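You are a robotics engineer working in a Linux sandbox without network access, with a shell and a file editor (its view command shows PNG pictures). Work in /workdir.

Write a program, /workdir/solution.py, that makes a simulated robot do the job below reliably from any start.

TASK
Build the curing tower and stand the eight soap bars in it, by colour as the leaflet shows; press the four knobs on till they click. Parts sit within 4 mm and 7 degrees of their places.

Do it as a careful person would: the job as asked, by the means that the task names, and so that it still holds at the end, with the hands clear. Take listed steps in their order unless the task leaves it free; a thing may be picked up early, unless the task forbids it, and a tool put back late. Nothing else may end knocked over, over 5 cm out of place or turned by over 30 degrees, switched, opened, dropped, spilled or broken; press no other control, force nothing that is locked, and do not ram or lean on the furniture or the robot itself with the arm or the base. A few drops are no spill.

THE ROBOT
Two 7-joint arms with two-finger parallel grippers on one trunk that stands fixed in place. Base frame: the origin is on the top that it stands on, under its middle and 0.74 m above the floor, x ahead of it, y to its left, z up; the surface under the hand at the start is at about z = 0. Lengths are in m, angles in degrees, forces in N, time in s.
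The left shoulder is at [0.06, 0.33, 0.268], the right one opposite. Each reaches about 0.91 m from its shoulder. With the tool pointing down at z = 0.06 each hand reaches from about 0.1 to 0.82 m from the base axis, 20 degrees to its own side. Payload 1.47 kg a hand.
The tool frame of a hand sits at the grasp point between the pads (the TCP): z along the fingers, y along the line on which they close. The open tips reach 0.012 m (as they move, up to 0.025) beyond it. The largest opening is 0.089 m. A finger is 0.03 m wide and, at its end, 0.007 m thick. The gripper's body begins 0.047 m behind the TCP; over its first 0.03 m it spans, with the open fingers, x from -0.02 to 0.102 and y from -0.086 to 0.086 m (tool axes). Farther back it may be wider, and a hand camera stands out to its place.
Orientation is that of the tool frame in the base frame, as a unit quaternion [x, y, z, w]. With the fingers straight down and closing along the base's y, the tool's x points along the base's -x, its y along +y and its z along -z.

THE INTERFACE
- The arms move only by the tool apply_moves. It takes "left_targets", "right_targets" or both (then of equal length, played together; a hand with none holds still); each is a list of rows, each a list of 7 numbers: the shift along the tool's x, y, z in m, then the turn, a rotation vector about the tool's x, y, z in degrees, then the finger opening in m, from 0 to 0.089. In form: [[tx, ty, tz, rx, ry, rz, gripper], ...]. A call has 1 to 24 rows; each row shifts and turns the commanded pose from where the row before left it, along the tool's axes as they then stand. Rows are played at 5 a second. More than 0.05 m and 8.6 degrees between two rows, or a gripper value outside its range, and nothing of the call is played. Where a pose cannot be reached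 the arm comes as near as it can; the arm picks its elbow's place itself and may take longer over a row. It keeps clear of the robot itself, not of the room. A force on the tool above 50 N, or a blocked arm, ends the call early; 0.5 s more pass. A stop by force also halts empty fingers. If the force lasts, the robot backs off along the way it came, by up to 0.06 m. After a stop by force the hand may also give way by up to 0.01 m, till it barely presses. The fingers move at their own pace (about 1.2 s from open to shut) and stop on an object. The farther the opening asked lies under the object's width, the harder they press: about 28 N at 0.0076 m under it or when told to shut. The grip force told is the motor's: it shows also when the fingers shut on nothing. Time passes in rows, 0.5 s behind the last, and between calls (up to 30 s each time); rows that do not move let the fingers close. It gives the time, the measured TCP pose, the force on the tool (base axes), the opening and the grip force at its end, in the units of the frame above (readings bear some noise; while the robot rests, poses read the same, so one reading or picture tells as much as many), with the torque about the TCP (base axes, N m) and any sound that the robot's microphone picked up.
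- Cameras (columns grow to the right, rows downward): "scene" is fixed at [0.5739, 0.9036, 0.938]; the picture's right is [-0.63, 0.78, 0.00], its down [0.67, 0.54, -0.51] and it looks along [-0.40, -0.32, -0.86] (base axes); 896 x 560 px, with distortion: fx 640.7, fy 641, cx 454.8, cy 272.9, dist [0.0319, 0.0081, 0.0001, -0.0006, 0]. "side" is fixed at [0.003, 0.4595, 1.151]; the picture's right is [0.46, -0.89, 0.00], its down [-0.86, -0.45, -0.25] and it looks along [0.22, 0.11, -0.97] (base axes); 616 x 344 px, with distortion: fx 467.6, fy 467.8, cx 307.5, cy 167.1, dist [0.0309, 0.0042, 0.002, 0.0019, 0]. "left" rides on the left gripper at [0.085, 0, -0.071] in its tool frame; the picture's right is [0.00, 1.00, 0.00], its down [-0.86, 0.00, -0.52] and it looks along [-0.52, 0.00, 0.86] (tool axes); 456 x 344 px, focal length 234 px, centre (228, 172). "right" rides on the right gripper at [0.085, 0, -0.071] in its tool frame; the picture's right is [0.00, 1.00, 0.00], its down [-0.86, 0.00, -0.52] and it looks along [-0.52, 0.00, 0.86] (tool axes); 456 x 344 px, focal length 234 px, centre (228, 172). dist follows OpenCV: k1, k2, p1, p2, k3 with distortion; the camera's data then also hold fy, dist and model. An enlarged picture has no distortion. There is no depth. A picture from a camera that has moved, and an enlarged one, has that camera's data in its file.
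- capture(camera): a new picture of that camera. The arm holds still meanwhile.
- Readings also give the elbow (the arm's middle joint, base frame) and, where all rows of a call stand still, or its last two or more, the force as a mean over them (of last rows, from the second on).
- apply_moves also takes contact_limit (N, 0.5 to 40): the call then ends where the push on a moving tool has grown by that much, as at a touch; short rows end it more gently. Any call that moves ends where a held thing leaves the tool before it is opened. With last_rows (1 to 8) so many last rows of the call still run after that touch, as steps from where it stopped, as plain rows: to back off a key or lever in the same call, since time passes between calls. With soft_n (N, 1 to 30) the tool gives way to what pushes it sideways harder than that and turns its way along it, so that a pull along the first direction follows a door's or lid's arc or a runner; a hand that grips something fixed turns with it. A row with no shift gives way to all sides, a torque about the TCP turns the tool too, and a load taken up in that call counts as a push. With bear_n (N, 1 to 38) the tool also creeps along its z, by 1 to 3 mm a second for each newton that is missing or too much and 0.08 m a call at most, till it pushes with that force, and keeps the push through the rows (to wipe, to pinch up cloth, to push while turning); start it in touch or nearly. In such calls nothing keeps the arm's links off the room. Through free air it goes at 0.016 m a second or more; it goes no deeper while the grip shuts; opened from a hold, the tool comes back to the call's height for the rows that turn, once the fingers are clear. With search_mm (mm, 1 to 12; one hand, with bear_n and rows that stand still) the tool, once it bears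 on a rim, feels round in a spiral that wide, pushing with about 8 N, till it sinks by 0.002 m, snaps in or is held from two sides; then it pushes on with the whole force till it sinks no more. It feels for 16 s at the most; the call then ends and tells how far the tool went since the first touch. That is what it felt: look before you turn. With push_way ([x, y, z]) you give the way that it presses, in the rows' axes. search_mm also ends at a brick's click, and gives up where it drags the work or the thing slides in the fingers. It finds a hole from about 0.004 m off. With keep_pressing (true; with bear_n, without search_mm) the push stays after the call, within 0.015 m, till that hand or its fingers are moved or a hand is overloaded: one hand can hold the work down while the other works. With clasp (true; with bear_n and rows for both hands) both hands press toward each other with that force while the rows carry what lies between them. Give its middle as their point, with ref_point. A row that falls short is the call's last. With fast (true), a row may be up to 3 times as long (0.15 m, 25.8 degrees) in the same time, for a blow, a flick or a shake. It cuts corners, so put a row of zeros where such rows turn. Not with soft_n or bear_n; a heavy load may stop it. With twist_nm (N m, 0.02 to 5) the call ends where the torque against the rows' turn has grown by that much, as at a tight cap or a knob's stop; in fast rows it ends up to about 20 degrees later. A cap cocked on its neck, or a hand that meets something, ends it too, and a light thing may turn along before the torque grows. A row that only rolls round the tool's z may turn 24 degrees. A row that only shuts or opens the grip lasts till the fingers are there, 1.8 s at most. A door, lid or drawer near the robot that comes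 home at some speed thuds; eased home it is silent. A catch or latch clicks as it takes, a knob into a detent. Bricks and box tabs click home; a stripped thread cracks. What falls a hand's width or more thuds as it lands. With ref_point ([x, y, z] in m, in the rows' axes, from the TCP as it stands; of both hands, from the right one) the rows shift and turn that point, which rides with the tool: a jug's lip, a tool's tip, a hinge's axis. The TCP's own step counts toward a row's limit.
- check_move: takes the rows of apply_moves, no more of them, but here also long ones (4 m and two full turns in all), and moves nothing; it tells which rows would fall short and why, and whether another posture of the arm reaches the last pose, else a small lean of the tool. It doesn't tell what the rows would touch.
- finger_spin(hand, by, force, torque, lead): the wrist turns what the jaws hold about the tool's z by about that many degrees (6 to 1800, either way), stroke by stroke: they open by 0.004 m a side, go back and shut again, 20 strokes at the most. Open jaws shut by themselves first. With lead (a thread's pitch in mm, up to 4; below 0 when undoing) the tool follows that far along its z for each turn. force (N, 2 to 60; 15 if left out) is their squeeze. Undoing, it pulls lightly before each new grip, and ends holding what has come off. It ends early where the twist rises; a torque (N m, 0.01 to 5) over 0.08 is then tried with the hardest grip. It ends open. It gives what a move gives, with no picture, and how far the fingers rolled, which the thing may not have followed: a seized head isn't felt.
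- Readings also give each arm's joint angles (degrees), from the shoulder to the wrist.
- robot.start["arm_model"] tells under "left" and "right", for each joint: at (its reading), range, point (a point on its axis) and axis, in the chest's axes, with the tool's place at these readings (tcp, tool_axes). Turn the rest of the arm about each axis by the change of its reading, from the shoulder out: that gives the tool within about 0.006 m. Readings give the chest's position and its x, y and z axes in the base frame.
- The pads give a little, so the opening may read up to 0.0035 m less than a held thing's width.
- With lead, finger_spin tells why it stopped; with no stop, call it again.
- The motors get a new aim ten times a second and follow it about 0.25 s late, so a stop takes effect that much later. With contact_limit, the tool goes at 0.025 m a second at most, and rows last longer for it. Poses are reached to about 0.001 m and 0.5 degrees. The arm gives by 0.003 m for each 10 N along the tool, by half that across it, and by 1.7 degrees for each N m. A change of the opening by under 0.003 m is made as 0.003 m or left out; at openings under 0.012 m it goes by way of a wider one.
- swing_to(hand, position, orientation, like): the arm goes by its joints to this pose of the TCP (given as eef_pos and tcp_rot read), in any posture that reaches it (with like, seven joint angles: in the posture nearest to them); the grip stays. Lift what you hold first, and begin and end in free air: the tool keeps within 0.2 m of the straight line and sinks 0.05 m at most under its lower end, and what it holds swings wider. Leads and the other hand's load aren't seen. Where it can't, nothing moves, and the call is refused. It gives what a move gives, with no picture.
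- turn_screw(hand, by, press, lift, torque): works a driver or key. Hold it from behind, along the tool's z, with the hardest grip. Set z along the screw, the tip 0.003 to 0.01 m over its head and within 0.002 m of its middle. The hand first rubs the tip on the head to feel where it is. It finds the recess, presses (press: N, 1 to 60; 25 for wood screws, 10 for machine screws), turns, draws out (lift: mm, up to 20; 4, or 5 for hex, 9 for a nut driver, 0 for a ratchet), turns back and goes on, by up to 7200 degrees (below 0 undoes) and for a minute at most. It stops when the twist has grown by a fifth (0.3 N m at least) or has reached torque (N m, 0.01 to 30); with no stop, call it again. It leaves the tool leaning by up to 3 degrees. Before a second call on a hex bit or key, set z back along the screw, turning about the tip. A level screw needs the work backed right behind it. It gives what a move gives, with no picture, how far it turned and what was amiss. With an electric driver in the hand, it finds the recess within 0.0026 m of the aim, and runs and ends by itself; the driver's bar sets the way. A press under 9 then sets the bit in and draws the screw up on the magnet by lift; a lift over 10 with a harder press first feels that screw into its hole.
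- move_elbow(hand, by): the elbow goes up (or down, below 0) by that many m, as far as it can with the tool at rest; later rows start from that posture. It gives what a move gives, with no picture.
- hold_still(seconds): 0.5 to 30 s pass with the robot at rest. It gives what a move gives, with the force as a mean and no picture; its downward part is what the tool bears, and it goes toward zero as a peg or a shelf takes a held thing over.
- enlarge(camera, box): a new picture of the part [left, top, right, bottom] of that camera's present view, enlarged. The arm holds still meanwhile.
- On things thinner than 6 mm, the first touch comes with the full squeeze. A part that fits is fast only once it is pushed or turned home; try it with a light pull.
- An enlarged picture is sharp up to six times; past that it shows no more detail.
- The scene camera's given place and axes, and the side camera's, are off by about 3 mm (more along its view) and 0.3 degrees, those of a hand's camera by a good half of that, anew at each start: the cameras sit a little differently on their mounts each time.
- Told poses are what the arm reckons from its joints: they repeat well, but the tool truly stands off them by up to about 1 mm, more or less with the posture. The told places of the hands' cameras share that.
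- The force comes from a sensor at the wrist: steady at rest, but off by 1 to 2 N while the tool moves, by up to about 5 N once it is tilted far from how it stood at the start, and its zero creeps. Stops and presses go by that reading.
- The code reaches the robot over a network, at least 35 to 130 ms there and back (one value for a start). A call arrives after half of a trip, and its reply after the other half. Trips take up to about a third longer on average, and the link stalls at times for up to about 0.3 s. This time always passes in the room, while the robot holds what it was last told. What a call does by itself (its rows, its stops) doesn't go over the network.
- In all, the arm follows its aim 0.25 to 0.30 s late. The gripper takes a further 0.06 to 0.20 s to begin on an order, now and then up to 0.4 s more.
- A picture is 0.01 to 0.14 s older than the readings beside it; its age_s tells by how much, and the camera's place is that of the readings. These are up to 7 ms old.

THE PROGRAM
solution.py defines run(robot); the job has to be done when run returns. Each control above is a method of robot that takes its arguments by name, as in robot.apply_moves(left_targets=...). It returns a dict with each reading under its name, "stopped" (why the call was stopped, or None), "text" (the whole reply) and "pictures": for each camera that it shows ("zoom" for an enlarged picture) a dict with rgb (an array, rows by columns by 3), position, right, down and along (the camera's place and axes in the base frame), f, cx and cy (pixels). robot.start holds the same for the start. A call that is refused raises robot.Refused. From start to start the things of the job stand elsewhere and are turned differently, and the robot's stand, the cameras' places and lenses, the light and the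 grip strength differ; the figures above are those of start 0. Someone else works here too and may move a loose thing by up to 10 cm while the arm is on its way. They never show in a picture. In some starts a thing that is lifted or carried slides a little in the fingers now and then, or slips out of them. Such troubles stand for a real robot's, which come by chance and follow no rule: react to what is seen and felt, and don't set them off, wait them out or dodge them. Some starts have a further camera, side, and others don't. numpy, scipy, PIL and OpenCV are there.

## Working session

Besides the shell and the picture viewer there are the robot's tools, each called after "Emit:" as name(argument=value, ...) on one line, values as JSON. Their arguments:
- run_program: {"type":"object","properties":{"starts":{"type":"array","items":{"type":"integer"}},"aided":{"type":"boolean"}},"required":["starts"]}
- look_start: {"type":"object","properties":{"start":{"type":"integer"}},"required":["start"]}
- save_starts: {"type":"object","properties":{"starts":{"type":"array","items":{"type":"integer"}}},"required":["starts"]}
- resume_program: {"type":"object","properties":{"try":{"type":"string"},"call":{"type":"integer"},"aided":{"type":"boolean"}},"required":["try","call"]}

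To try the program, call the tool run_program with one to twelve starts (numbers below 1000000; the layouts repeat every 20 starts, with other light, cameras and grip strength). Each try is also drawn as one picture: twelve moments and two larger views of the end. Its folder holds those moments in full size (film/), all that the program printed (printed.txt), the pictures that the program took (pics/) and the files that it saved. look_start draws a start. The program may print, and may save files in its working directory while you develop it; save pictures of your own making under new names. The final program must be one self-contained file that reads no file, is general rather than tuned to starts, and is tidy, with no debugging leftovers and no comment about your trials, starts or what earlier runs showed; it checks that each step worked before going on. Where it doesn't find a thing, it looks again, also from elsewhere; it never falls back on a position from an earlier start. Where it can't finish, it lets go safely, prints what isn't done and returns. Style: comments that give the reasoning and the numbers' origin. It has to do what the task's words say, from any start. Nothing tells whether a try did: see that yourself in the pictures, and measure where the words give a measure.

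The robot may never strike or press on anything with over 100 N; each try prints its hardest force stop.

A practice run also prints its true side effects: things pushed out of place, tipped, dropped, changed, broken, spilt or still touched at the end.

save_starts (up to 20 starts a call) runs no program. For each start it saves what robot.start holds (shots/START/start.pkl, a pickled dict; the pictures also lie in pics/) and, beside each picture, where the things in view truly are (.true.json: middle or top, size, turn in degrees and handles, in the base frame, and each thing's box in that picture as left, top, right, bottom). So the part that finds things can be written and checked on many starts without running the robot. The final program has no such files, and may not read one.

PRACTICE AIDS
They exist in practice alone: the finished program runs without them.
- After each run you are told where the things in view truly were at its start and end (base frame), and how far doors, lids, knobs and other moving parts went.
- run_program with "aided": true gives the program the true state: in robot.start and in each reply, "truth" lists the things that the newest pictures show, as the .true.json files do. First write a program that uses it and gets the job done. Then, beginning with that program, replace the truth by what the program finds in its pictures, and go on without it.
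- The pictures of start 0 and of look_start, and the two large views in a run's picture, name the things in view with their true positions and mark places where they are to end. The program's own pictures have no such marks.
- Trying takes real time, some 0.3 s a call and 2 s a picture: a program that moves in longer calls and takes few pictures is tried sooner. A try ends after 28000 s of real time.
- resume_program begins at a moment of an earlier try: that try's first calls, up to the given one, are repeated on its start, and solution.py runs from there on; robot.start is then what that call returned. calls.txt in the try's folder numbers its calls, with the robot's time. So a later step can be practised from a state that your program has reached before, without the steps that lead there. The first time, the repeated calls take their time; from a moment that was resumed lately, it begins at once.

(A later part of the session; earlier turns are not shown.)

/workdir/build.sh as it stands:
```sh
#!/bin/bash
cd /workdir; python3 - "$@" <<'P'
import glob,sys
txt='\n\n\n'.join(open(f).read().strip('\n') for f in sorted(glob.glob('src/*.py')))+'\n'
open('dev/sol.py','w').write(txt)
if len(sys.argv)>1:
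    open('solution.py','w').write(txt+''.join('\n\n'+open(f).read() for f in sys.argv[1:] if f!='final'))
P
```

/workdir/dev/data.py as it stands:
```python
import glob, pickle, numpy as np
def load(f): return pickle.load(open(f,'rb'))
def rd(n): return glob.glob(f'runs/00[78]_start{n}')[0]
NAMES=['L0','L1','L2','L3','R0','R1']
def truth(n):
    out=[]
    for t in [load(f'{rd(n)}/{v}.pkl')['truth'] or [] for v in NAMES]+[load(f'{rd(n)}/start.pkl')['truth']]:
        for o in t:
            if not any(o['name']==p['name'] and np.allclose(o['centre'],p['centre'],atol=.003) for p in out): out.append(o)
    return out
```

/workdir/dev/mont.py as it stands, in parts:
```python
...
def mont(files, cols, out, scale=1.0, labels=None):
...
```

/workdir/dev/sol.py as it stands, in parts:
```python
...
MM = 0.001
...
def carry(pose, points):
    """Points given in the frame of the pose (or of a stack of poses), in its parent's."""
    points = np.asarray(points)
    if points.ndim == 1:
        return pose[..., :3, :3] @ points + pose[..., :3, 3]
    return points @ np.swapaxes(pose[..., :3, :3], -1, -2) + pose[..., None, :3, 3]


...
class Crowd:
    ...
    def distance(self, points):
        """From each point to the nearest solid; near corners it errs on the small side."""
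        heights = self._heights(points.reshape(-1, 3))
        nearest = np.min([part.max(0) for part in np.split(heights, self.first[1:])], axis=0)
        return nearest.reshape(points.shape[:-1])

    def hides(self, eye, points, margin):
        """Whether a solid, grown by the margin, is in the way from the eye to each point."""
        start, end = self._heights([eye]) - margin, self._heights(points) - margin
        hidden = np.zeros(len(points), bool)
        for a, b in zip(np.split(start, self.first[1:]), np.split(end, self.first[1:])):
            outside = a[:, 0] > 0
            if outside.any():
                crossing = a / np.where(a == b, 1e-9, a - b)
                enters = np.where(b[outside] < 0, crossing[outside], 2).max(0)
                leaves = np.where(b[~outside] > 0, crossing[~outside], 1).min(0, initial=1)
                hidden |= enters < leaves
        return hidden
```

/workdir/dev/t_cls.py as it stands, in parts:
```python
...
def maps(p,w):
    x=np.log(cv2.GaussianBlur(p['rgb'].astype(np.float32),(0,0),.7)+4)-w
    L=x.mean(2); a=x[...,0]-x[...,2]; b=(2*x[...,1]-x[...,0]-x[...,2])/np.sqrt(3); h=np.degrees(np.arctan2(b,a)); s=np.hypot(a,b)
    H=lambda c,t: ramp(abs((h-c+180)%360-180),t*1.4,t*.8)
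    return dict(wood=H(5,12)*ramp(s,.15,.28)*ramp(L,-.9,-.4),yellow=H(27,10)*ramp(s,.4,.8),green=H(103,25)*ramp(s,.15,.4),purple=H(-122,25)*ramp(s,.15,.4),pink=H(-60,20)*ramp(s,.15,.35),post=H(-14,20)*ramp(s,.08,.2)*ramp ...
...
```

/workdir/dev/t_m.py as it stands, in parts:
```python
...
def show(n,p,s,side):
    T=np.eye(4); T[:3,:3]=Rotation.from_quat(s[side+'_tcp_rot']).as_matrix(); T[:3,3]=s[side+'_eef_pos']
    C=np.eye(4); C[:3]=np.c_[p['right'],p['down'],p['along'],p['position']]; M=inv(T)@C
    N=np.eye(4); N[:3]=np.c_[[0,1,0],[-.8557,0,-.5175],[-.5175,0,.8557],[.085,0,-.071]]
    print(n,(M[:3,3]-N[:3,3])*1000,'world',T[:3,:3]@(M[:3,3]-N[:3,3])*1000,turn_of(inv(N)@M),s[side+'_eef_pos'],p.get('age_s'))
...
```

View /workdir/dev/v.png

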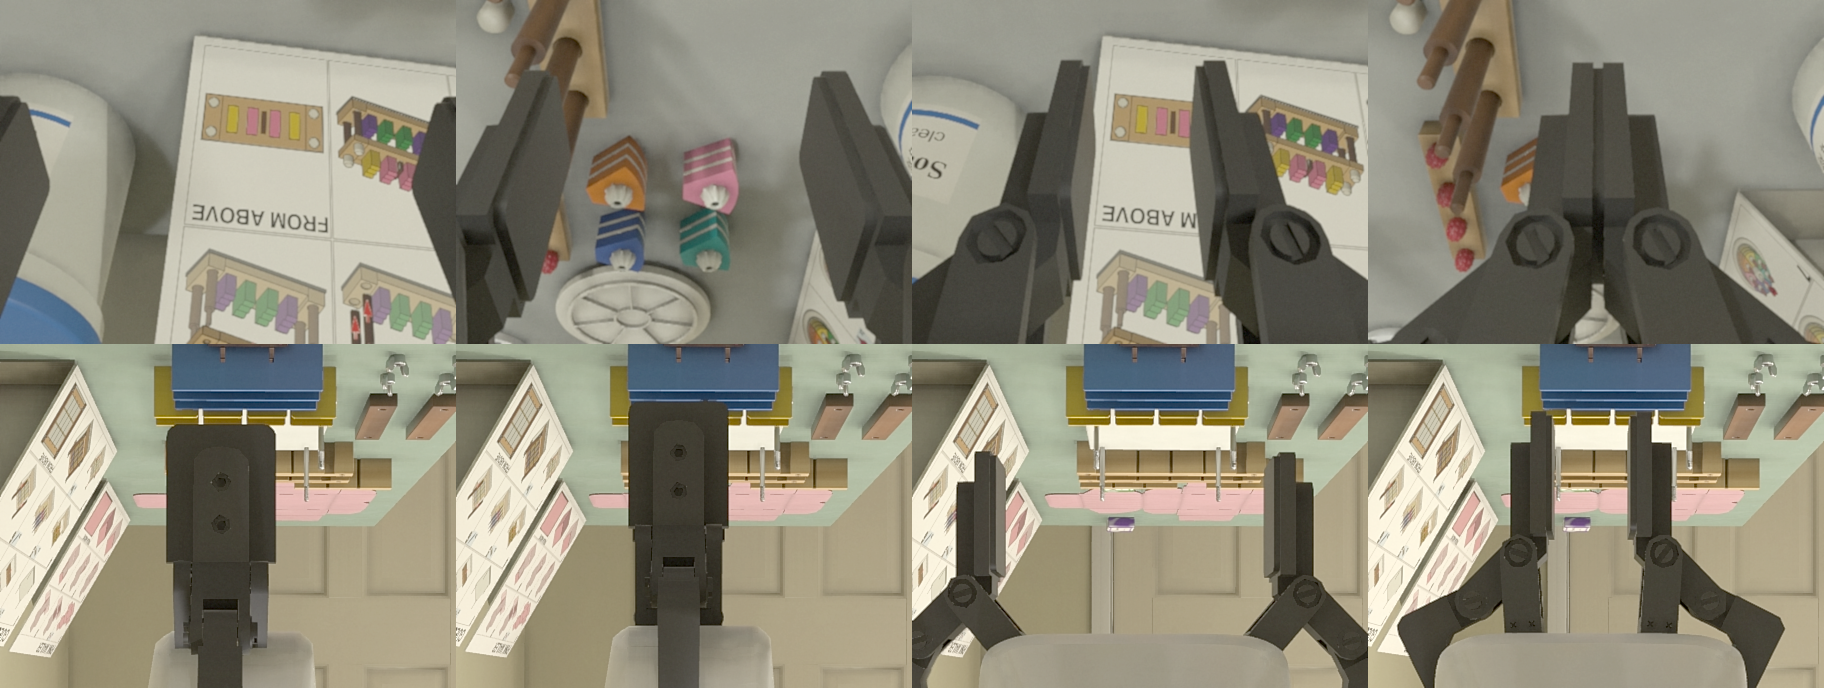

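```bash
cd /workdir; cat > src/b_geom.py <<'E'
# ---------------------------------------------------------------- poses and solids
# A pose is a 4 x 4 matrix. Lengths are in m and angles in degrees, unless mm are named.

def shift(x=0.0, y=0.0, z=0.0):
    pose = np.eye(4)
    pose[:3, 3] = x, y, z
    return pose


def turn(axis, degrees=1.0):
    pose = np.eye(4)
    pose[:3, :3] = Rotation.from_rotvec(np.asarray(axis) * degrees, degrees=True).as_matrix()
    return pose


def about(point, motion):
    """The motion, with the point as its pivot."""
    return shift(*point) @ motion @ shift(*-point)


def carry(pose, points):
    """Points given in the frame of the pose (or of a stack of poses), in its parent's."""
    points = np.asarray(points)
    if points.ndim == 1:
        return pose[..., :3, :3] @ points + pose[..., :3, 3]
    return points @ np.swapaxes(pose[..., :3, :3], -1, -2) + pose[..., None, :3, 3]


def turn_of(pose):
    """The rotation vector of a pose."""
    return Rotation.from_matrix(pose[:3, :3]).as_rotvec(degrees=True)


def angle(a, b):
    """The angle between unit vectors."""
    return np.degrees(np.arccos(np.clip(a @ b, -1, 1)))


def unit(vectors):
    return vectors / (norm(vectors, axis=-1, keepdims=True) + 1e-12)


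def ramp(value, zero, one):
    return np.clip((value - zero) / (one - zero), 0, 1)


def lattice(*axes):
    return np.stack(np.meshgrid(*axes, indexing="ij"), -1).reshape(-1, len(axes))


def span(reach, step):
    """Values from -reach to reach, with 0 among them."""
    return np.arange(-int(reach / step), int(reach / step) + 1) * step


class Solid:
    """The convex hull of points given in mm: its corners, bounding planes and edges."""

    def __init__(self, points):
        points = np.asarray(points, float) * MM
        hull = ConvexHull(points)
        normals = hull.equations[:, :3]
        self.corners = points[hull.vertices]
        self.planes = np.unique(hull.equations.round(6), axis=0)
        # For each edge: its two ends and the normals of its two faces.
        self.edges = np.array([
            (*points[np.delete(hull.simplices[i], k)], normals[i], normals[j])
            for i, neighbours in enumerate(hull.neighbors) for k, j in enumerate(neighbours)
            if i < j and normals[i] @ normals[j] < 0.99999])

    def skin(self, spacing):
        """Points spread over the surface."""
        spread = [np.linspace(a, b, 2 + int(norm(b - a) / spacing))
                  for a, b in self.edges[:, :2]]
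        grid = lattice(*[np.linspace(a, b, 2 + int((b - a) / spacing))
                         for a, b in zip(self.corners.min(0), self.corners.max(0))])
        height = (grid @ self.planes[:, :3].T + self.planes[:, 3]).max(1)
        points = np.vstack([self.corners, *spread, grid[(height < 1e-5) & (height > -spacing / 2)]])
        return points[np.unique((points / spacing * 1.5).round(), axis=0, return_index=True)[1]]


def box(xs, ys, zs):
    return Solid(lattice(xs, ys, zs))


def lathe(profile, centre=(0, 0), sides=20):
    """A solid of revolution about z, from pairs of radius and height."""
    turns = np.arange(sides) * 2 * np.pi / sides
    return Solid([(centre[0] + r * np.cos(a), centre[1] + r * np.sin(a), z)
                  for r, z in profile for a in turns])


class Crowd:
    """Solids, each with its pose, for tests of distance and of the line of sight."""

    def __init__(self, members):
        self.planes = [(solid.planes @ inv(pose)).astype(np.float32) for solid, pose in members]
        corners = [carry(pose, solid.corners) for solid, pose in members]
        self.bounds = [(points.min(0), points.max(0)) for points in corners]

    def distance(self, points, far=0.1):
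        """From each point to the nearest solid; near corners it errs on the small side."""
        flat = points.reshape(-1, 3).T.astype(np.float32, order="C")
        nearest = np.full(flat.shape[1], far, np.float32)
        least, most = flat.min(1), flat.max(1)
        for planes, (low, high) in zip(self.planes, self.bounds):
            if (most > low - far).all() and (least < high + far).all():
                heights = planes[:, :3] @ flat + planes[:, 3:]
                nearest = np.minimum(nearest, heights.max(0))
        return nearest.reshape(points.shape[:-1])

    def hides(self, eye, points, margin=0.0):
        """Whether a solid, grown by the margin, is in the way from the eye to each point."""
        hidden = np.zeros(len(points), bool)
        for planes in self.planes:
            start = planes[:, :3] @ eye[:, None] + planes[:, 3:] - margin
            end = planes[:, :3] @ points.T + planes[:, 3:] - margin
            outside = start[:, 0] > 0
            if outside.any():
                crossing = start / np.where(start == end, 1e-9, start - end)
                enters = np.where(end[outside] < 0, crossing[outside], 2).max(0)
                leaves = np.where(end[~outside] > 0, crossing[~outside], 1).min(0, initial=1)
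                hidden |= enters < leaves
        return hidden
E
cat > src/c_shapes.py <<'E'
# ---------------------------------------------------------------- the kit
# Sizes are in mm, measured in close pictures. A part's origin is the middle of its foot.

class Shape:
    """What one kind of thing looks like, how it can lie, and where fingers can hold it.

    solids: its body. marks: dark patches on it. spins: how many turns about its z leave it
    the same. falls: turns that lay it down in other ways. holds: for each way to hold it,
    the turn about z that brings y onto the closing line, the width along that line, and
    the x and z extents of the face that the pads touch.
    """

    def __init__(self, solids, marks=(), spins=2, falls=(), holds=()):
        self.solids, self.marks, self.holds = list(solids), list(marks), holds
        self.round = spins > 2
        self.spins = np.array([turn(Z, 360 * k / spins) for k in range(spins)])
        self.corners = np.vstack([solid.corners for solid in self.solids])
        self.centre = (self.corners.min(0) + self.corners.max(0)) / 2
        self.radius = norm(self.corners - self.centre, axis=1).max()
        self.body = Crowd([(solid, np.eye(4)) for solid in self.solids])
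        self.edges = np.vstack([solid.edges for solid in self.solids + self.marks])
        self.is_mark = np.arange(len(self.edges)) >= sum(len(s.edges) for s in self.solids)
        self.skin = np.vstack([solid.skin(self.radius / 6) for solid in self.solids])
        # How it rests on a level top, upright first, with its centre over the origin.
        self.rests = [np.eye(4)] + [
            shift(*-carry(fall, self.centre)[:2], -carry(fall, self.corners)[:, 2].min()) @ fall
            for fall in falls]

    def outline(self, eye, count):
        """Points along the outline as seen from the eye, and the outward direction at each."""
        a, b, face, other_face = self.edges.transpose(1, 0, 2)
        sight = unit(a + b - 2 * eye)
        across = np.cross(b - a, sight)
        on_outline = (face * sight).sum(1) * (other_face * sight).sum(1) < 0
        length = norm(across, axis=1) * on_outline
        ends = np.cumsum(length)
        places = (np.arange(count) + 0.5) / count * ends[-1]
        edge = np.searchsorted(ends, places)
        points = b[edge] + (a - b)[edge] * ((ends[edge] - places) / length[edge])[:, None]
        outward = unit(across * (across * (face + other_face)).sum(1, keepdims=True) * 1e9)[edge]
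        # Where one solid stands against another there is no outline; a mark's faces inward.
        mark = self.is_mark[edge]
        keep = mark | ~self.body.hides(eye, eye + 2 * (points + 0.4 * MM * outward - eye))
        return points[keep], np.where(mark[:, None], -outward, outward)[keep]


def wave_of_soap(middle):
    """One of the three waves of a bar's top, with the bar under it."""
    along = np.linspace(-0.5, 0.5, 9)
    side = [(middle + 56 / 3 * t, z) for t in along for z in (0, 46 + 2 * np.cos(2 * np.pi * t))]
    return Solid([(x, y, z) for x in (-11, 11) for y, z in side])


POST_PLACES = [(u, v) for u in (-108, 108) for v in (-31, 31)]
BASE = Shape([box((-126, 126), (-48, 48), (4, 24)),
              box((-126, -90), (-48, 48), (4, 34)), box((90, 126), (-48, 48), (4, 34))],
             marks=[lathe([(10.5, 33.2), (10.5, 33.3)], place) for place in POST_PLACES])
HANDLE = box((-5, 5), (-24, 24), (16, 38))
SHELF = Shape([box((-126, 126), (-48, 48), (0, 16))],
              marks=[HANDLE] + [lathe([(5.5, 15.4), (5.5, 15.5)], place) for place in POST_PLACES],
              holds=[(90, 10, (-24, 24), (16, 38))])
SOAP = Shape([wave_of_soap(middle) for middle in (-56 / 3, 0, 56 / 3)],
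             falls=[turn(Y, 90), turn(X, 90), turn(X, 180)],
             holds=[(90, 22, (-28, 28), (0, 46)), (0, 56, (-11, 11), (0, 44))])
POST = Shape([lathe([(10, 0), (10, 92)]), lathe([(5, 92), (5, 118.5), (3.8, 120)])],
             spins=24, falls=[turn(Y, 90)], holds=[(0, 20, (-3, 3), (0, 92))])
KNOB = Shape([lathe([(11.3, 0), (11.3, 15), (9.6, 19.8), (6, 23)])],
             spins=24, falls=[turn(Y, 90), turn(X, 180)], holds=[(0, 22.3, (-3, 3), (0, 16))])

# Two tall things stand by the work: the leaflet, leaning back by 30 degrees, and a tub.
LEAFLET = Shape([Solid([(x + thick, y, z) for x, z in ((0, 0), (150, 262))
                        for y in (-210, 210) for thick in (0, 3)])], spins=1)
TUB_LID = Shape([lathe([(100, 170), (100, 190)])], spins=24)


# ---------------------------------------------------------------- the hand
OPEN = 0.089
# The camera in the tool frame, as the interface gives it: right, down, along, position.
CAMERA_MOUNT = np.array([[0, -0.8557, -0.5175, 0.085], [1, 0, 0, 0],
                         [0, -0.5175, 0.8557, -0.071], [0, 0, 0, 1]])
PALM = [Solid([(x * side, y, z) for x, z in ((21, -47), (36, -75), (36, -150))
               for side in (-1, 1) for y in (-50, 50)]),
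        box((-56, -32), (-18, 18), (-123, -86)),
        Solid(np.vstack([lattice((75, 108), (-16, 16), (-104, -66)),
                         lattice((35,), (-10, 10), (-135, -119))]))]


def fingertip(opening):
    """How far the tips lie beyond the TCP: the fingers swing on links of 55 mm."""
    return np.sqrt(0.055 ** 2 - (opening / 2 - 0.0082) ** 2) - 0.030


@lru_cache(None)
def fingers(opening_mm):
    """For each finger: its plate, the rib on its back, and its links."""
    half, tip = opening_mm / 2, fingertip(opening_mm * MM) / MM
    links = [(half + 2, tip - 40), (half + 18, tip - 42), (57 + 0.68 * half, tip - 66),
             (57 + 0.68 * half, -75), (15, -47)]
    return [solid for side in (-1, 1) for solid in (
        box((-15, 15), side * np.array([half, half + 7.5]), (tip - 40, tip)),
        box((-9, 9), side * np.array([half, half + 14]), (tip - 45, tip - 8)),
        Solid([(x, side * y, z) for x in (-15, 15) for y, z in links]))]
E
cat > src/d_vision.py <<'E'
# ---------------------------------------------------------------- seeing
# A thing is found by laying its shape's outline over the pictures: first a coarse search on
# maps of its colour, then a least-squares fit to the edges.

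# Colours are logs of ratios to the grey table, so that shade and colour cast drop out.
# For each: hue, tolerance of hue, and the saturations where it begins and is complete.
COLOURS = {"wood": (5, 12, 0.15, 0.28), "brown": (-14, 20, 0.08, 0.2),
           "yellow": (27, 10, 0.4, 0.8), "green": (103, 25, 0.15, 0.4),
           "purple": (-122, 25, 0.15, 0.4), "pink": (-55, 26, 0.15, 0.35),
           "blue": (-165, 25, 0.3, 0.6)}


def sample(image, pixels):
    rows = pixels.reshape(-1, pixels.shape[-2], 2).astype(np.float32)
    values = cv2.remap(image, rows, None, cv2.INTER_LINEAR, borderMode=cv2.BORDER_CONSTANT)
    return values.reshape(pixels.shape[:-1] + image.shape[2:])


class View:
    """A hand camera's picture, with the camera's pose and the pixels that count."""

    def __init__(self, picture, pose, grey):
        self.pose, self.eye, self.focal = pose, pose[:3, 3], picture["f"]
        self.middle = np.array([picture["cx"], picture["cy"]]) - 0.5
        self.rgb = cv2.GaussianBlur(picture["rgb"].astype(np.float32), (0, 0), 0.7)
        red, green, blue = np.log(self.rgb / np.float32(grey) + 0.04).transpose(2, 0, 1)
        warm, cool = red - blue, (2 * green - red - blue) / np.float32(np.sqrt(3))
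        self.light = (red + green + blue) / 3
        self.hue, self.saturation = np.degrees(np.arctan2(cool, warm)), np.hypot(warm, cool)
        self.valid = np.pad(np.ones(np.subtract(self.light.shape, 4), np.float32), 2)
        self.maps = {}

    def project(self, points):
        local = (points - self.eye) @ self.pose[:3, :3]
        return local[..., :2] / np.maximum(local[..., 2:], 1e-3) * self.focal + self.middle

    def pixel_size(self, point):
        return max((point - self.eye) @ self.pose[:3, 2], 0.02) / self.focal

    def blank(self, solids, pose):
        """Leaves out the pixels that these solids cover."""
        for solid in solids:
            hull = cv2.convexHull(self.project(carry(pose, solid.corners)).round().astype(np.int32))
            cv2.fillConvexPoly(self.valid, hull, 0)
            cv2.polylines(self.valid, [hull], True, 0, 5)

    def likeness(self, colour):
        """For each pixel, how well it agrees with the colour."""
        if colour not in self.maps:
            if colour == "black":
                like = ramp(self.light, -0.5, -1.2)
            elif colour == "grey":
                like = ramp(self.saturation, 0.3, 0.18) * ramp(self.light, -1.3, -1.0)
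            elif colour == "white":
                # White has the table's hue; it is only lighter than the table beside it.
                like = (self.light - 3 * np.maximum(self.saturation - 0.2, 0)) / 0.2
            else:
                hue, tolerance, begins, complete = COLOURS[colour]
                off = abs((self.hue - hue + 180) % 360 - 180) / tolerance
                like = ramp(off, 1.4, 0.8) * ramp(self.saturation, begins, complete)
                if colour == "wood":
                    like *= ramp(self.light, -0.9, -0.4)
                if colour == "brown":
                    like *= ramp(self.light, -0.2, -0.6)
            self.maps[colour] = like.astype(np.float32)
        return self.maps[colour]

    def contrast(self, colour, inner, outer):
        """How well pairs of pixels show the colour's border, and whether each pair counts."""
        like = self.likeness(colour)
        step = np.clip(sample(like, inner) - sample(like, outer), -1, 1)
        if colour == "white":
            # Its shaded side is darker than the table.
            step = np.maximum(step, -0.6 * step) * sample(self.likeness("grey"), inner)
        return step, sample(self.valid, inner) * sample(self.valid, outer)


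@dataclass(eq=False)
class Thing:
    shape: Shape
    colour: str
    pose: np.ndarray = None

    @property
    def centre(self):
        return carry(self.pose, self.shape.centre)

    @property
    def members(self):
        return [(solid, self.pose) for solid in self.shape.solids + self.shape.marks[:1]]


class Matcher:
    """Fits one thing to some views, heeding the other things that are in the way."""

    def __init__(self, thing, views, others=()):
        self.shape, self.colour, self.views = thing.shape, thing.colour, views
        self.others = Crowd([member for other in others for member in other.members])
        self.alike = Crowd([member for other in others if other.colour == thing.colour
                            for member in other.members])

    def outlines(self, pose, count, occlusion=True):
        """For each view that can show the thing: the visible outline, and a pixel's size."""
        centre = carry(pose, self.shape.centre)
        for view in self.views:
            pixel = view.pixel_size(centre)
            if norm(view.project(centre) - view.middle) > 300 + self.shape.radius / pixel:
                continue
            points, outward = self.shape.outline(carry(inv(pose), view.eye), count)
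            points, outward = carry(pose, points), outward @ pose[:3, :3].T
            if occlusion:
                # A border is lost behind another thing, and before one of the same colour.
                sight = unit(points - view.eye)
                seen = ~(self.others.hides(view.eye, points - 4 * MM * sight, MM)
                         | self.alike.hides(view.eye, points + 2 * pixel * outward + 0.2 * sight))
                points, outward = points[seen], outward[seen]
            if len(points):
                yield view, points, outward, pixel

    def scores(self, pose, shifts=np.zeros((1, 3)), slack=0.0, count=150):
        """For each shift of the pose, the share of the outline that the pictures show."""
        shown, tested = np.zeros(len(shifts)), np.zeros(len(shifts))
        for view, points, outward, pixel in self.outlines(pose, count, occlusion=not slack):
            moved, side = points + shifts[:, None], outward * max(slack, 1.6 * pixel)
            step, counts = view.contrast(self.colour, view.project(moved - side),
                                         view.project(moved + side))
            shown += (step * counts).sum(1)
            tested += counts.sum(1)
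        # A pose that shows only a scrap of the outline proves little.
        return shown / np.maximum(tested, 0.3 * count)

    def fit(self, pose, axes, spread, reach):
        """Gauss-Newton on the edges. spread: how far the pose may be off, along the axes
        (mm) and about them (degrees). reach: how far off an edge is looked for at first."""
        guess, motion = pose, np.zeros(6)
        pivot = carry(pose, self.shape.centre)
        for reach in reach * np.array([1, 0.7, 0.4, 0.2, 0.1, 0.0]):
            rows, gaps, weights = [np.zeros((0, 6))], [[]], [[]]
            for view, points, outward, pixel in self.outlines(pose, 200):
                pixels = view.project(points)
                along = view.project(points + 1e-4 * np.cross(outward, unit(points - view.eye)))
                normal = unit((along - pixels)[:, ::-1] * (1, -1))
                normal *= np.sign((normal * (view.project(points + 1e-4 * outward) - pixels))
                                  .sum(1, keepdims=True))
                gap, weight = self.edge_near(view, pixels, normal, max(2.0, reach / pixel))
                flows = [np.broadcast_to(axis * MM, points.shape) for axis in axes] + [
                    np.cross(axis, points - pivot) * np.radians(1) for axis in axes]
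                rows.append(np.stack([((view.project(points + 0.01 * flow) - pixels) * normal)
                                      .sum(1) * 100 for flow in flows], 1))
                gaps.append(gap)
                weights.append(weight)
            rows, gaps, weights = np.vstack(rows), np.hstack(gaps), np.hstack(weights)
            step, prior = np.zeros(6), np.diag(1 / np.square(spread))
            for scale in (4, 2, 1, 0.7):
                # Edges count less the farther they lie from the fit. Neighbours share their
                # errors, so each is taken to be good to only 2 pixels.
                share = weights / (1 + ((gaps - rows @ step) / scale) ** 2) / 2 ** 2
                step = np.linalg.solve(rows.T * share @ rows + prior,
                                       rows.T * share @ gaps - prior @ motion)
            motion += step
            pose = shift(*motion[:3] @ axes * MM) @ about(pivot, turn(motion[3:] @ axes)) @ guess
        return pose

    def edge_near(self, view, pixels, normal, reach):
        """Along each normal, the offset of the likeliest border and how sure it is."""
        offsets = span(reach + 0.5, 0.5)
        line, across = pixels[:, None] + offsets[:, None] * normal[:, None], normal[:, None]
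        slope = norm(sample(view.rgb, line + across / 2) - sample(view.rgb, line - across / 2),
                     axis=2)
        step, counts = view.contrast(self.colour, line - 1.6 * across, line + 1.6 * across)
        before, here, after = slope[:, :-2], slope[:, 1:-1], slope[:, 2:]
        sure = (np.maximum(step, 0) * counts)[:, 1:-1] * here / (here + 4)
        sure *= (here > before) & (here >= after)
        best = np.arange(len(pixels)), (sure / (1 + (offsets[1:-1] / reach) ** 2)).argmax(1)
        # The top of a parabola through the peak.
        fine = (before - after)[best] / np.minimum((before - 2 * here + after)[best], -1e-6) / 4
        return offsets[1:-1][best[1]] + np.clip(fine, -0.25, 0.25), sure[best]

    def locate(self, guesses, axes, spread, reach, swing):
        """Searches within reach along the first two axes and within swing about the third.
        Gives the best pose and its score."""
        step = max(reach / 7, 1.5 * MM)
        shifts = lattice(span(reach, step), span(reach, step)) @ axes[:2]
        found = []
        for guess in guesses:
            spins_freely = self.shape.round and abs(guess[:3, 2] @ axes[2]) > 0.99
            turns = [0] if spins_freely else span(swing, np.degrees(1.5 * step / self.shape.radius))
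            for degrees in turns:
                pose = about(carry(guess, self.shape.centre), turn(axes[2], degrees)) @ guess
                scores = self.scores(pose, shifts, step, 60)
                found.append((scores.max(), shift(*shifts[scores.argmax()]) @ pose))
        found.sort(key=lambda entry: -entry[0])
        poses = [self.fit(pose, axes, spread, 2 * step) for score, pose in found[:2 * len(guesses)]]
        scores = [self.scores(pose)[0] for pose in poses]
        return poses[np.argmax(scores)], max(scores)
E
./build.sh; cat > dev/vz.py <<'E'
import sys; sys.path.insert(0,'dev')
from data import *; from sol import *; from mont import mont
np.set_printoptions(precision=2,suppress=True,linewidth=200)
def campose(p):
    T=np.eye(4); T[:3,:3]=Rotation.from_matrix(np.c_[p['right'],p['down'],p['along']]).as_matrix(); T[:3,3]=p['position']; return T
def grey_of(p):
    v=View(p,campose(p),[1,1,1]); G=lattice(np.arange(0,.45,.01),np.arange(-.1,.85,.01),[0]); u=v.project(G).astype(int); ok=(u>=0).all(1)&(u<[456,210]).all(1)
    return np.median(v.rgb[u[ok,1],u[ok,0]],0)
def mkview(p,grey,w=88.7,off=np.zeros(3),blank=True):
    C=campose(p); tool=C@inv(CAMERA_MOUNT); v=View(p,tool@shift(*off)@CAMERA_MOUNT,grey); v.tool=tool; v.raw=p['rgb']
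    if blank: v.blank(fingers(round(w)),tool)
    return v
def draw(v,things,S=2,others=(),crop=None,gam=0.8):
    im=cv2.resize((255*(v.raw[:,:,::-1]/255.)**gam).astype(np.uint8),None,fx=S,fy=S,interpolation=cv2.INTER_CUBIC)
    cs,_=cv2.findContours(cv2.resize((v.valid==0).astype(np.uint8),None,fx=S,fy=S),cv2.RETR_LIST,cv2.CHAIN_APPROX_SIMPLE); cv2.drawContours(im,cs,-1,(255,128,0),1)
    for t in things:
        for vv,P,o,px in Matcher(t,[v],[x for x in others if x is not t]).outlines(t.pose,200):
            for q in (v.project(P)+.5)*S-.5:
                if 0<=q[0]<im.shape[1]-1 and 0<=q[1]<im.shape[0]-1: im[int(round(q[1])),int(round(q[0]))]=(255,255,0); 
                if S<=2 and 0<=q[0]<im.shape[1]-2 and 0<=q[1]<im.shape[0]-2: im[int(round(q[1]))+1,int(round(q[0]))]=(255,255,0)
    if crop: im=im[crop[1]*S:crop[3]*S,crop[0]*S:crop[2]*S]
    return im
def truth_things(T):
    out=[]
    for o in T:
        w=o['name'].split(); c=o['centre']; P=shift(c[0],c[1],o['foot_top_z'][0])@turn(Z,o['yaw'])
        out.append({'base':lambda:Thing(BASE,'wood',P),'shelf':lambda:Thing(SHELF,'wood',P),'post':lambda:Thing(POST,'brown',P),'knob':lambda:Thing(KNOB,'white',P),'bar':lambda:Thing(SOAP,w[0],P)}[w[-1]]())
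    return out
E
cat > dev/t1.py <<'E'
exec(open('dev/vz.py').read())
import time
g=grey_of(load('runs/012_start0/heldknob.pkl')); print(g)
ims=[]
off=CAMERA_MOUNT[:3,:3]@np.array([-.6,-1.1,4.3])*MM
for f in ('009_start0/pre','010_start0/abovepost','012_start0/preknob','012_start0/aftersoap'):
    p=load(f'runs/{f}.pkl'); v=mkview(p,g,p['read']['left_grip_width']*1000,off); th=truth_things(p['truth'])
    for t in th:
        t0=time.time(); m=Matcher(t,[v],[x for x in th if x is not t]); P,s=m.locate([t.pose],np.eye(3),[10,10,.5,.2,.2,10],.01,10)
        print(f,t.colour,t.pose[:3,3],(P[:3,3]-t.pose[:3,3])*1000,turn_of(P@inv(t.pose)),round(s,2),round(time.time()-t0,2)); t.pose=P
    ims.append(draw(v,th,2,th))
mont(ims,2,'dev/v.png')
E
python3 dev/t1.py
```

```text
[95.4  91.36 75.72]
009_start0/pre wood [0.21 0.5  0.  ] [-2.99 -9.   -0.  ] [-0.   0.   1.8] 0.02 0.19
009_start0/pre wood [0.36 0.51 0.  ] [ 2.35 -0.36  0.02] [0.  0.  2.3] 0.23 0.2
009_start0/pre brown [0.24 0.31 0.01] [-9. -9.  0.] [0. 0. 0.] 0.0 0.08
009_start0/pre brown [0.24 0.25 0.01] [-9. -9.  0.] [0. 0. 0.] 0.0 0.07
009_start0/pre brown [0.24 0.2  0.01] [-9. -9.  0.] [0. 0. 0.] 0.0 0.07
009_start0/pre brown [0.24 0.15 0.01] [-9. -9.  0.] [0. 0. 0.] 0.0 0.07
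009_start0/pre purple [0.1  0.62 0.  ] [-9. -9.  0.] [ 0.   0.  -6.7] 0.0 0.12
009_start0/pre green [0.37 0.7  0.  ] [-0.36  0.23 -0.06] [-0.    0.   -0.65] 0.73 0.12
009_start0/pre green [0.07 0.74 0.  ] [-9. -9.  0.] [ 0.   0.  -6.7] 0.0 0.12
009_start0/pre purple [0.39 0.78 0.  ] [-1.75  0.11 -0.12] [-0.   -0.01  0.09] 0.93 0.13
009_start0/pre yellow [0.18 0.75 0.  ] [-2.89 -0.56 -0.01] [0.   0.   0.86] 0.45 0.13
009_start0/pre pink [0.27 0.84 0.  ] [-1.89  1.27 -0.05] [-0.02 -0.   -0.99] 0.72 0.13
009_start0/pre pink [0.16 0.69 0.  ] [-9. -9.  0.] [ 0.   0.  -6.7] 0.0 0.13
009_start0/pre yellow [0.25 0.66 0.  ] [-5.02 -6.1   0.  ] [0.   0.   0.33] -0.01 0.13
009_start0/pre white [0.09 0.45 0.  ] [-9. -9.  0.] [0. 0. 0.] 0.0 0.07
009_start0/pre white [0.34 0.32 0.  ] [-9. -9.  0.] [ 0.  0. -0.] 0.0 0.07
010_start0/abovepost wood [0.21 0.5  0.  ] [-0.63 -0.51 -0.1 ] [ 0.   -0.02  0.37] 0.73 0.19
010_start0/abovepost wood [0.36 0.51 0.  ] [-0.42 -0.66  0.03] [0.   0.   0.32] 0.85 0.21
010_start0/abovepost brown [0.24 0.61 0.04] [-0.99  0.14  0.02] [ 0.   -0.02 -0.71] 0.48 0.09
010_start0/abovepost brown [0.24 0.25 0.01] [-9. -9.  0.] [0. 0. 0.] 0.0 0.01
010_start0/abovepost brown [0.24 0.2  0.01] [-9. -9.  0.] [0. 0. 0.] 0.0 0.01
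010_start0/abovepost brown [0.24 0.15 0.01] [-9. -9.  0.] [0. 0. 0.] 0.0 0.01
010_start0/abovepost purple [0.1  0.62 0.  ] [6.74 1.73 0.  ] [0.   0.   0.04] 0.01 0.13
010_start0/abovepost green [0.37 0.7  0.  ] [0.21 1.21 0.  ] [ 0.    0.   -4.48] 0.22 0.13
010_start0/abovepost green [0.07 0.74 0.  ] [-1.69  0.23 -0.01] [-0.    0.    0.69] 0.55 0.13
010_start0/abovepost purple [0.21 0.57 0.02] [ 0.34 -0.26 -0.02] [ 0.   -0.    0.37] 0.51 0.12
010_start0/abovepost yellow [0.18 0.75 0.  ] [ 1.76 -2.61 -0.03] [-0.01 -0.   -1.6 ] 0.36 0.13
010_start0/abovepost pink [0.27 0.84 0.  ] [-9. -9.  0.] [ 0.   0.  -6.7] 0.0 0.13
010_start0/abovepost pink [0.16 0.69 0.  ] [-1.4   0.79 -0.03] [ 0.    0.   -0.83] 0.83 0.13
010_start0/abovepost yellow [0.25 0.66 0.  ] [-0.32 -0.86 -0.01] [ 0.   -0.   -0.24] 0.39 0.13
010_start0/abovepost white [0.09 0.45 0.  ] [-1.07 -0.73  0.05] [0.   0.   1.69] 0.68 0.07
010_start0/abovepost white [0.34 0.32 0.  ] [-9. -9.  0.] [ 0.  0. -0.] 0.0 0.0
012_start0/preknob wood [0.21 0.5  0.  ] [-5.24  9.   -0.  ] [0.   0.   0.17] 0.14 0.19
012_start0/preknob wood [0.21 0.5  0.1 ] [-9. -9.  0.] [ 0.    0.   -9.54] 0.0 0.21
012_start0/preknob brown [0.25 0.61 0.01] [-9. -9.  0.] [0. 0. 0.] 0.0 0.01
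012_start0/preknob brown [0.18 0.61 0.01] [-9. -9.  0.] [0. 0. 0.] 0.0 0.0
012_start0/preknob brown [0.25 0.39 0.01] [ 6.71  0.46 -0.  ] [ 0.   -0.    0.02] 0.02 0.08
012_start0/preknob brown [0.18 0.39 0.01] [-9. -9.  0.] [0. 0. 0.] 0.0 0.08
012_start0/preknob purple [0.1  0.62 0.  ] [-9. -9.  0.] [ 0.   0.  -6.7] 0.0 0.13
012_start0/preknob green [0.37 0.7  0.  ] [-9. -9.  0.] [ 0.   0.  -6.7] 0.0 0.01
012_start0/preknob green [0.07 0.74 0.  ] [-9. -9.  0.] [ 0.   0.  -6.7] 0.0 0.01
012_start0/preknob purple [0.21 0.57 0.02] [-9. -9.  0.] [ 0.   0.  -6.7] 0.0 0.12
012_start0/preknob yellow [0.18 0.75 0.  ] [-9. -9.  0.] [ 0.   0.  -6.7] 0.0 0.01
012_start0/preknob pink [0.27 0.84 0.  ] [-9. -9.  0.] [ 0.   0.  -6.7] 0.0 0.01
012_start0/preknob pink [0.16 0.69 0.  ] [-9. -9.  0.] [ 0.   0.  -6.7] 0.0 0.01
012_start0/preknob yellow [0.25 0.66 0.  ] [-9. -9.  0.] [ 0.   0.  -6.7] 0.0 0.01
012_start0/preknob white [0.09 0.45 0.  ] [-9. -9.  0.] [0. 0. 0.] 0.0 0.07
012_start0/preknob white [0.34 0.32 0.  ] [-0.45 -0.28  0.32] [-0.01 -0.02  1.13] 0.81 0.07
012_start0/aftersoap wood [0.21 0.5  0.  ] [-0.35 -0.47  0.  ] [-0.   -0.   -0.12] 0.83 0.19
012_start0/aftersoap wood [0.21 0.5  0.1 ] [ 0.35 -0.88  0.04] [-0.    0.01  0.14] 0.73 0.21
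012_start0/aftersoap brown [0.25 0.61 0.01] [-0.25 -0.07  0.  ] [ 0.   -0.    0.16] 0.11 0.07
012_start0/aftersoap brown [0.18 0.61 0.01] [ 3.85 -1.58  0.  ] [ 0.    0.   -0.19] 0.15 0.07
012_start0/aftersoap brown [0.25 0.39 0.01] [-1.76 -8.94  0.  ] [ 0.    0.   -0.01] 0.0 0.07
012_start0/aftersoap brown [0.18 0.39 0.01] [ 0.47 -0.09  0.  ] [-0. -0. -0.] 0.23 0.07
012_start0/aftersoap purple [0.1  0.62 0.  ] [ 0.49 -0.14  0.  ] [-0.   -0.   -2.74] 0.33 0.13
012_start0/aftersoap green [0.37 0.7  0.  ] [-9. -9.  0.] [ 0.   0.  -6.7] 0.0 0.13
012_start0/aftersoap green [0.07 0.74 0.  ] [ 0.19 -0.68 -0.07] [-0.01  0.02  2.92] 0.8 0.12
012_start0/aftersoap purple [0.21 0.57 0.02] [-9. -9.  0.] [ 0.   0.  -6.7] 0.0 0.11
012_start0/aftersoap yellow [0.21 0.57 0.11] [-0.32 -0.01 -0.05] [ 0.   -0.   -0.19] 0.92 0.13
012_start0/aftersoap pink [0.27 0.84 0.  ] [0.66 1.07 0.  ] [ 0.   -0.   -5.15] 0.48 0.13
012_start0/aftersoap pink [0.16 0.69 0.  ] [-1.12  0.23 -0.02] [ 0.01 -0.   -1.34] 0.62 0.12
012_start0/aftersoap yellow [0.25 0.66 0.  ] [-1.39 -1.26 -0.02] [0.   0.02 0.19] 0.61 0.13
012_start0/aftersoap white [0.09 0.45 0.  ] [-0.95 -0.86 -0.  ] [ 0.    0.   -0.11] 0.98 0.07
012_start0/aftersoap white [0.25 0.39 0.12] [-0.41 -0.61 -0.  ] [-0.   -0.    1.85] 0.93 0.07
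```

View /workdir/dev/v.png

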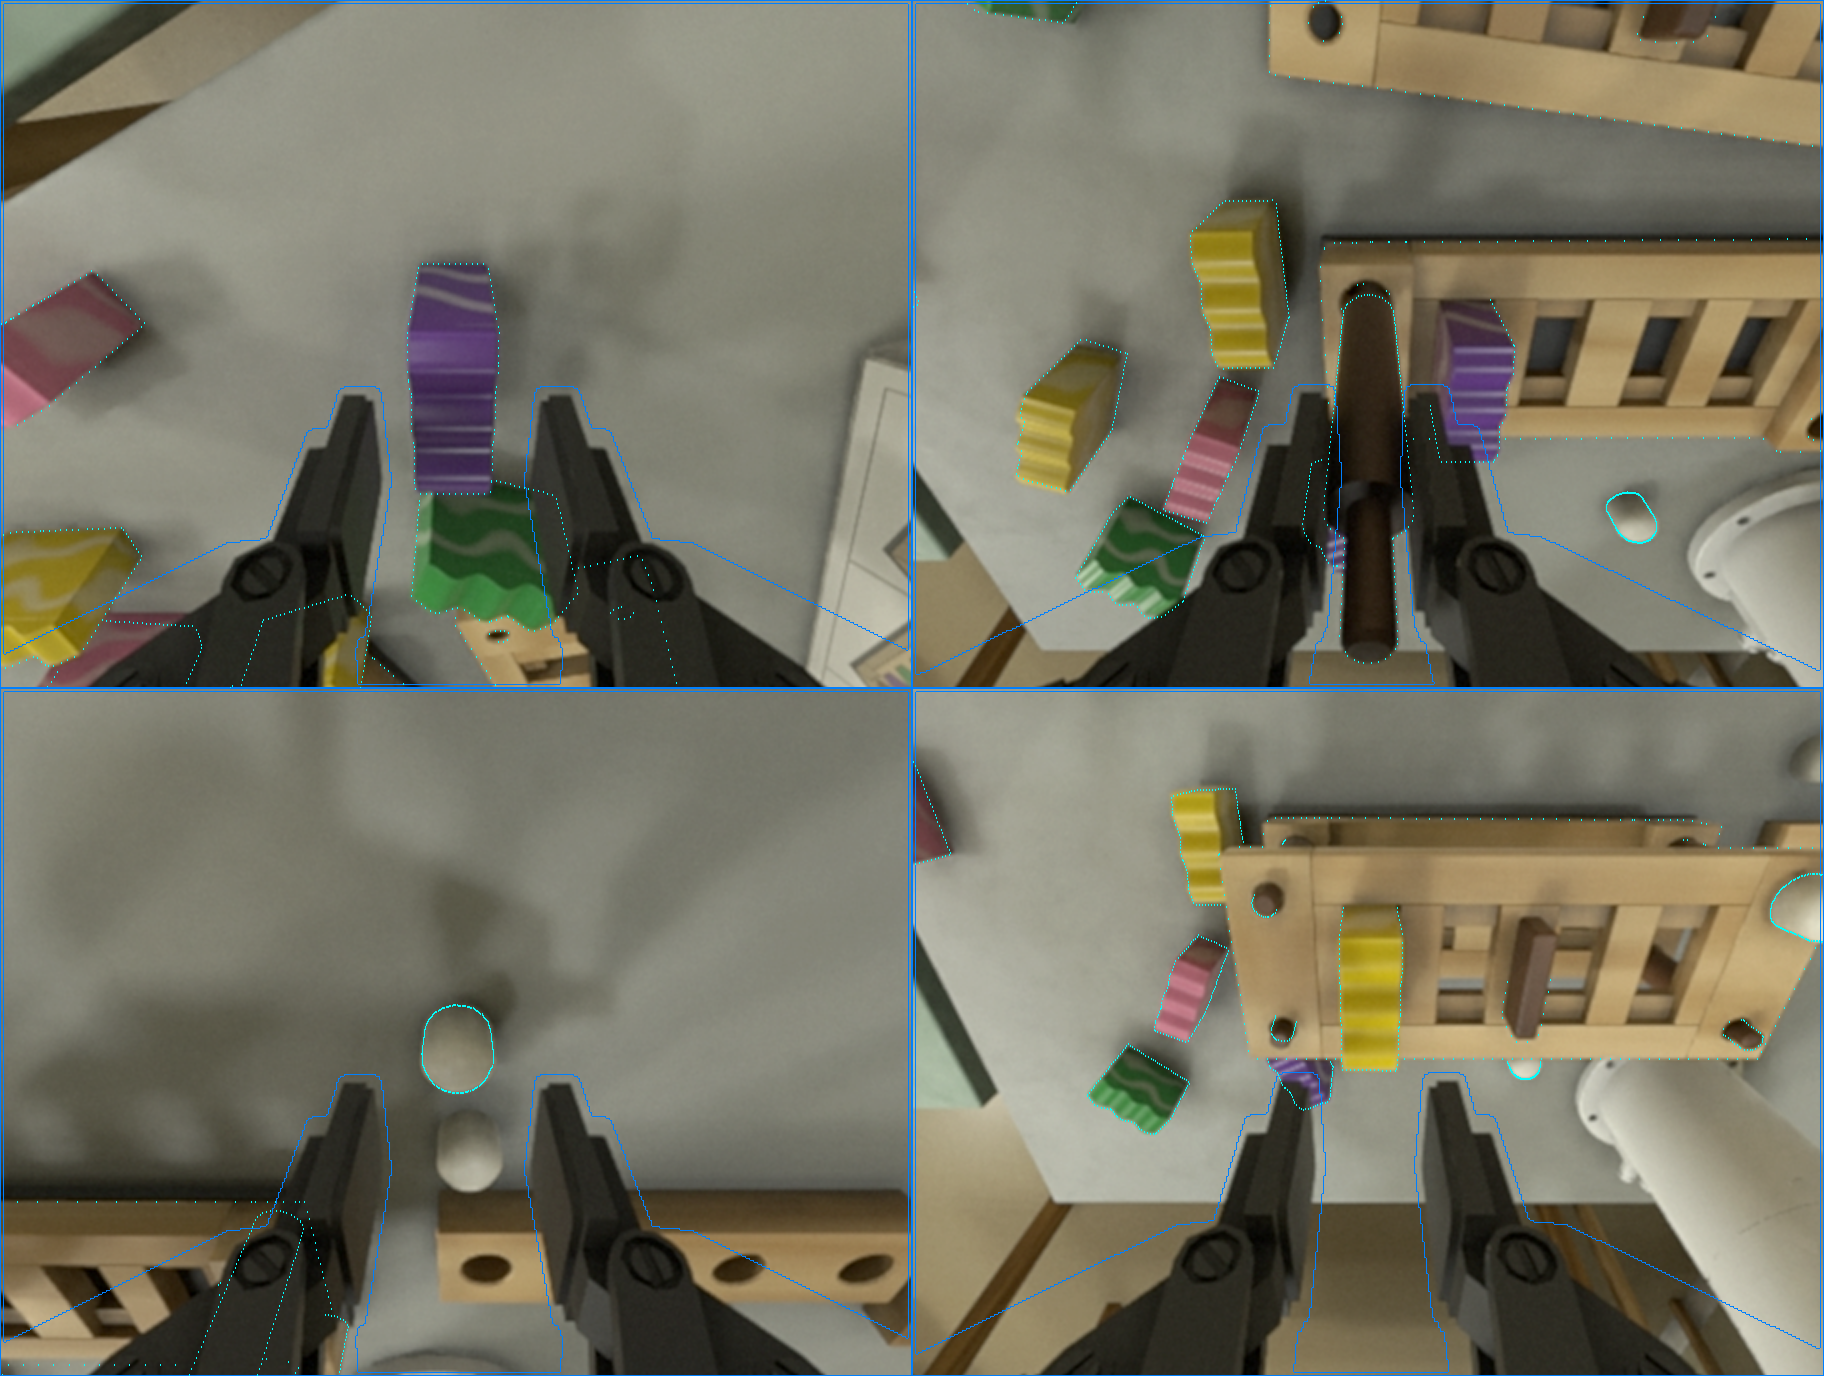

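```bash
cd /workdir; cat > dev/t2.py <<'E'
exec(open('dev/vz.py').read())
def tips(h,thick,tip,rec,px):
    return Shape([s for side in(-1,1) for s in (box((-15,15),side*np.array([h+2.5,h+thick]),(tip-40,tip)),box((-px,px),side*np.array([h,h+2.5]),(tip-40,tip-rec)))])
out=[];ims=[]
a=list(map(float,sys.argv[1:]))
for n in range(20,40):
    for side,nm in(('L','L1'),('R','R1')):
        g=grey_of(load(f'{rd(n)}/{nm}.pkl')); vs=[]
        for k in(0,1):
            p=load(f'{rd(n)}/tip{side}{k}.pkl'); v=View(p,CAMERA_MOUNT,g); v.raw=p['rgb']; vs.append(v)
        w=p['read'][{'L':'left','R':'right'}[side]+'_grip_width']*1000
        t=Thing(tips(w/2,*a),'black',np.eye(4)); m=Matcher(t,vs)
        P=np.eye(4)
        for r in(.005,.001): P=m.fit(P,np.eye(3),[5,5,5,.01,.01,.01],r)
        t.pose=P; s=m.scores(P)[0]; o=-P[:3,3]*1000@CAMERA_MOUNT[:3,:3]; out.append([*o,s,w])
        if n in(20,25) and side=='L': ims+=[draw(v,[t],2,gam=.5) for v in vs]
out=np.array(out); print(out.T); print(out.mean(0),out.std(0))
mont(ims,2,'dev/v.png')
E
sed -i 's/if norm(view.project(centre) - view.middle) > 300 + self.shape.radius \/ pixel:/if norm(view.project(centre) - view.half) > 300 + self.shape.radius \/ pixel:/; s/^        self.maps = {}/        self.half, self.maps = np.array(self.light.shape[::-1]) \/ 2, {}/' src/d_vision.py; ./build.sh; python3 dev/t2.py 7.5 11.5 1 14
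```

```text
[[ 1.81  0.54  0.17 -0.59  0.09 -1.02 -0.23  0.3  -2.29  0.3   1.06 -1.16  0.92  0.39 -0.57  0.33  0.57  2.17  0.01  0.11  0.42 -0.2  -0.46  0.3   0.68 -0.43  0.22  0.56 -1.06 -0.39  0.74  0.31
   1.42  0.29  0.12  0.39  1.41  0.1  -1.91  1.14]
 [-0.68  0.85  0.61  0.81 -0.01 -1.07 -0.65  2.53 -0.44  0.99 -0.38  0.82 -0.25  1.85 -0.24  0.02 -0.18 -1.24 -1.5  -1.2   1.25 -0.95 -1.59  1.35  0.87 -0.28 -0.05  0.13  1.81  0.45  0.09 -1.93
  -0.41 -0.28 -1.3  -0.85  1.26  0.07 -2.08 -0.74]
 [-2.62 -0.44  3.35 -0.67  0.97 -3.48  4.56 -0.17  0.21  4.24 -2.99 -1.25 -3.07  0.8   3.54 -1.2  -0.71  3.78 -2.19  1.7   1.64 -2.32  0.14 -0.72  2.97 -0.66 -0.01 -0.81  0.53 -0.73 -2.64 -0.7
  -0.7   1.94 -4.38  2.02  0.6   1.42 -1.86 -0.43]
 [ 0.3   0.48  0.35  0.39  0.41  0.37  0.38  0.39  0.38  0.37  0.39  0.44  0.45  0.45  0.36  0.43  0.31  0.37  0.28  0.34  0.33  0.37  0.37  0.42  0.27  0.39  0.34  0.46  0.27  0.42  0.35  0.42
   0.33  0.39  0.38  0.38  0.39  0.44  0.36  0.43]
 [88.7  88.7  88.8  88.8  88.8  88.8  88.8  88.8  88.8  88.8  88.8  88.8  88.7  88.7  88.8  88.8  88.7  88.7  88.8  88.8  88.8  88.8  88.9  88.9  88.7  88.7  88.7  88.7  88.8  88.8  88.9  88.9
  88.8  88.8  88.7  88.7  88.9  88.9  88.8  88.8 ]]
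[ 0.16 -0.06 -0.01  0.38 88.78] [0.88 1.06 2.17 0.05 0.07]
```

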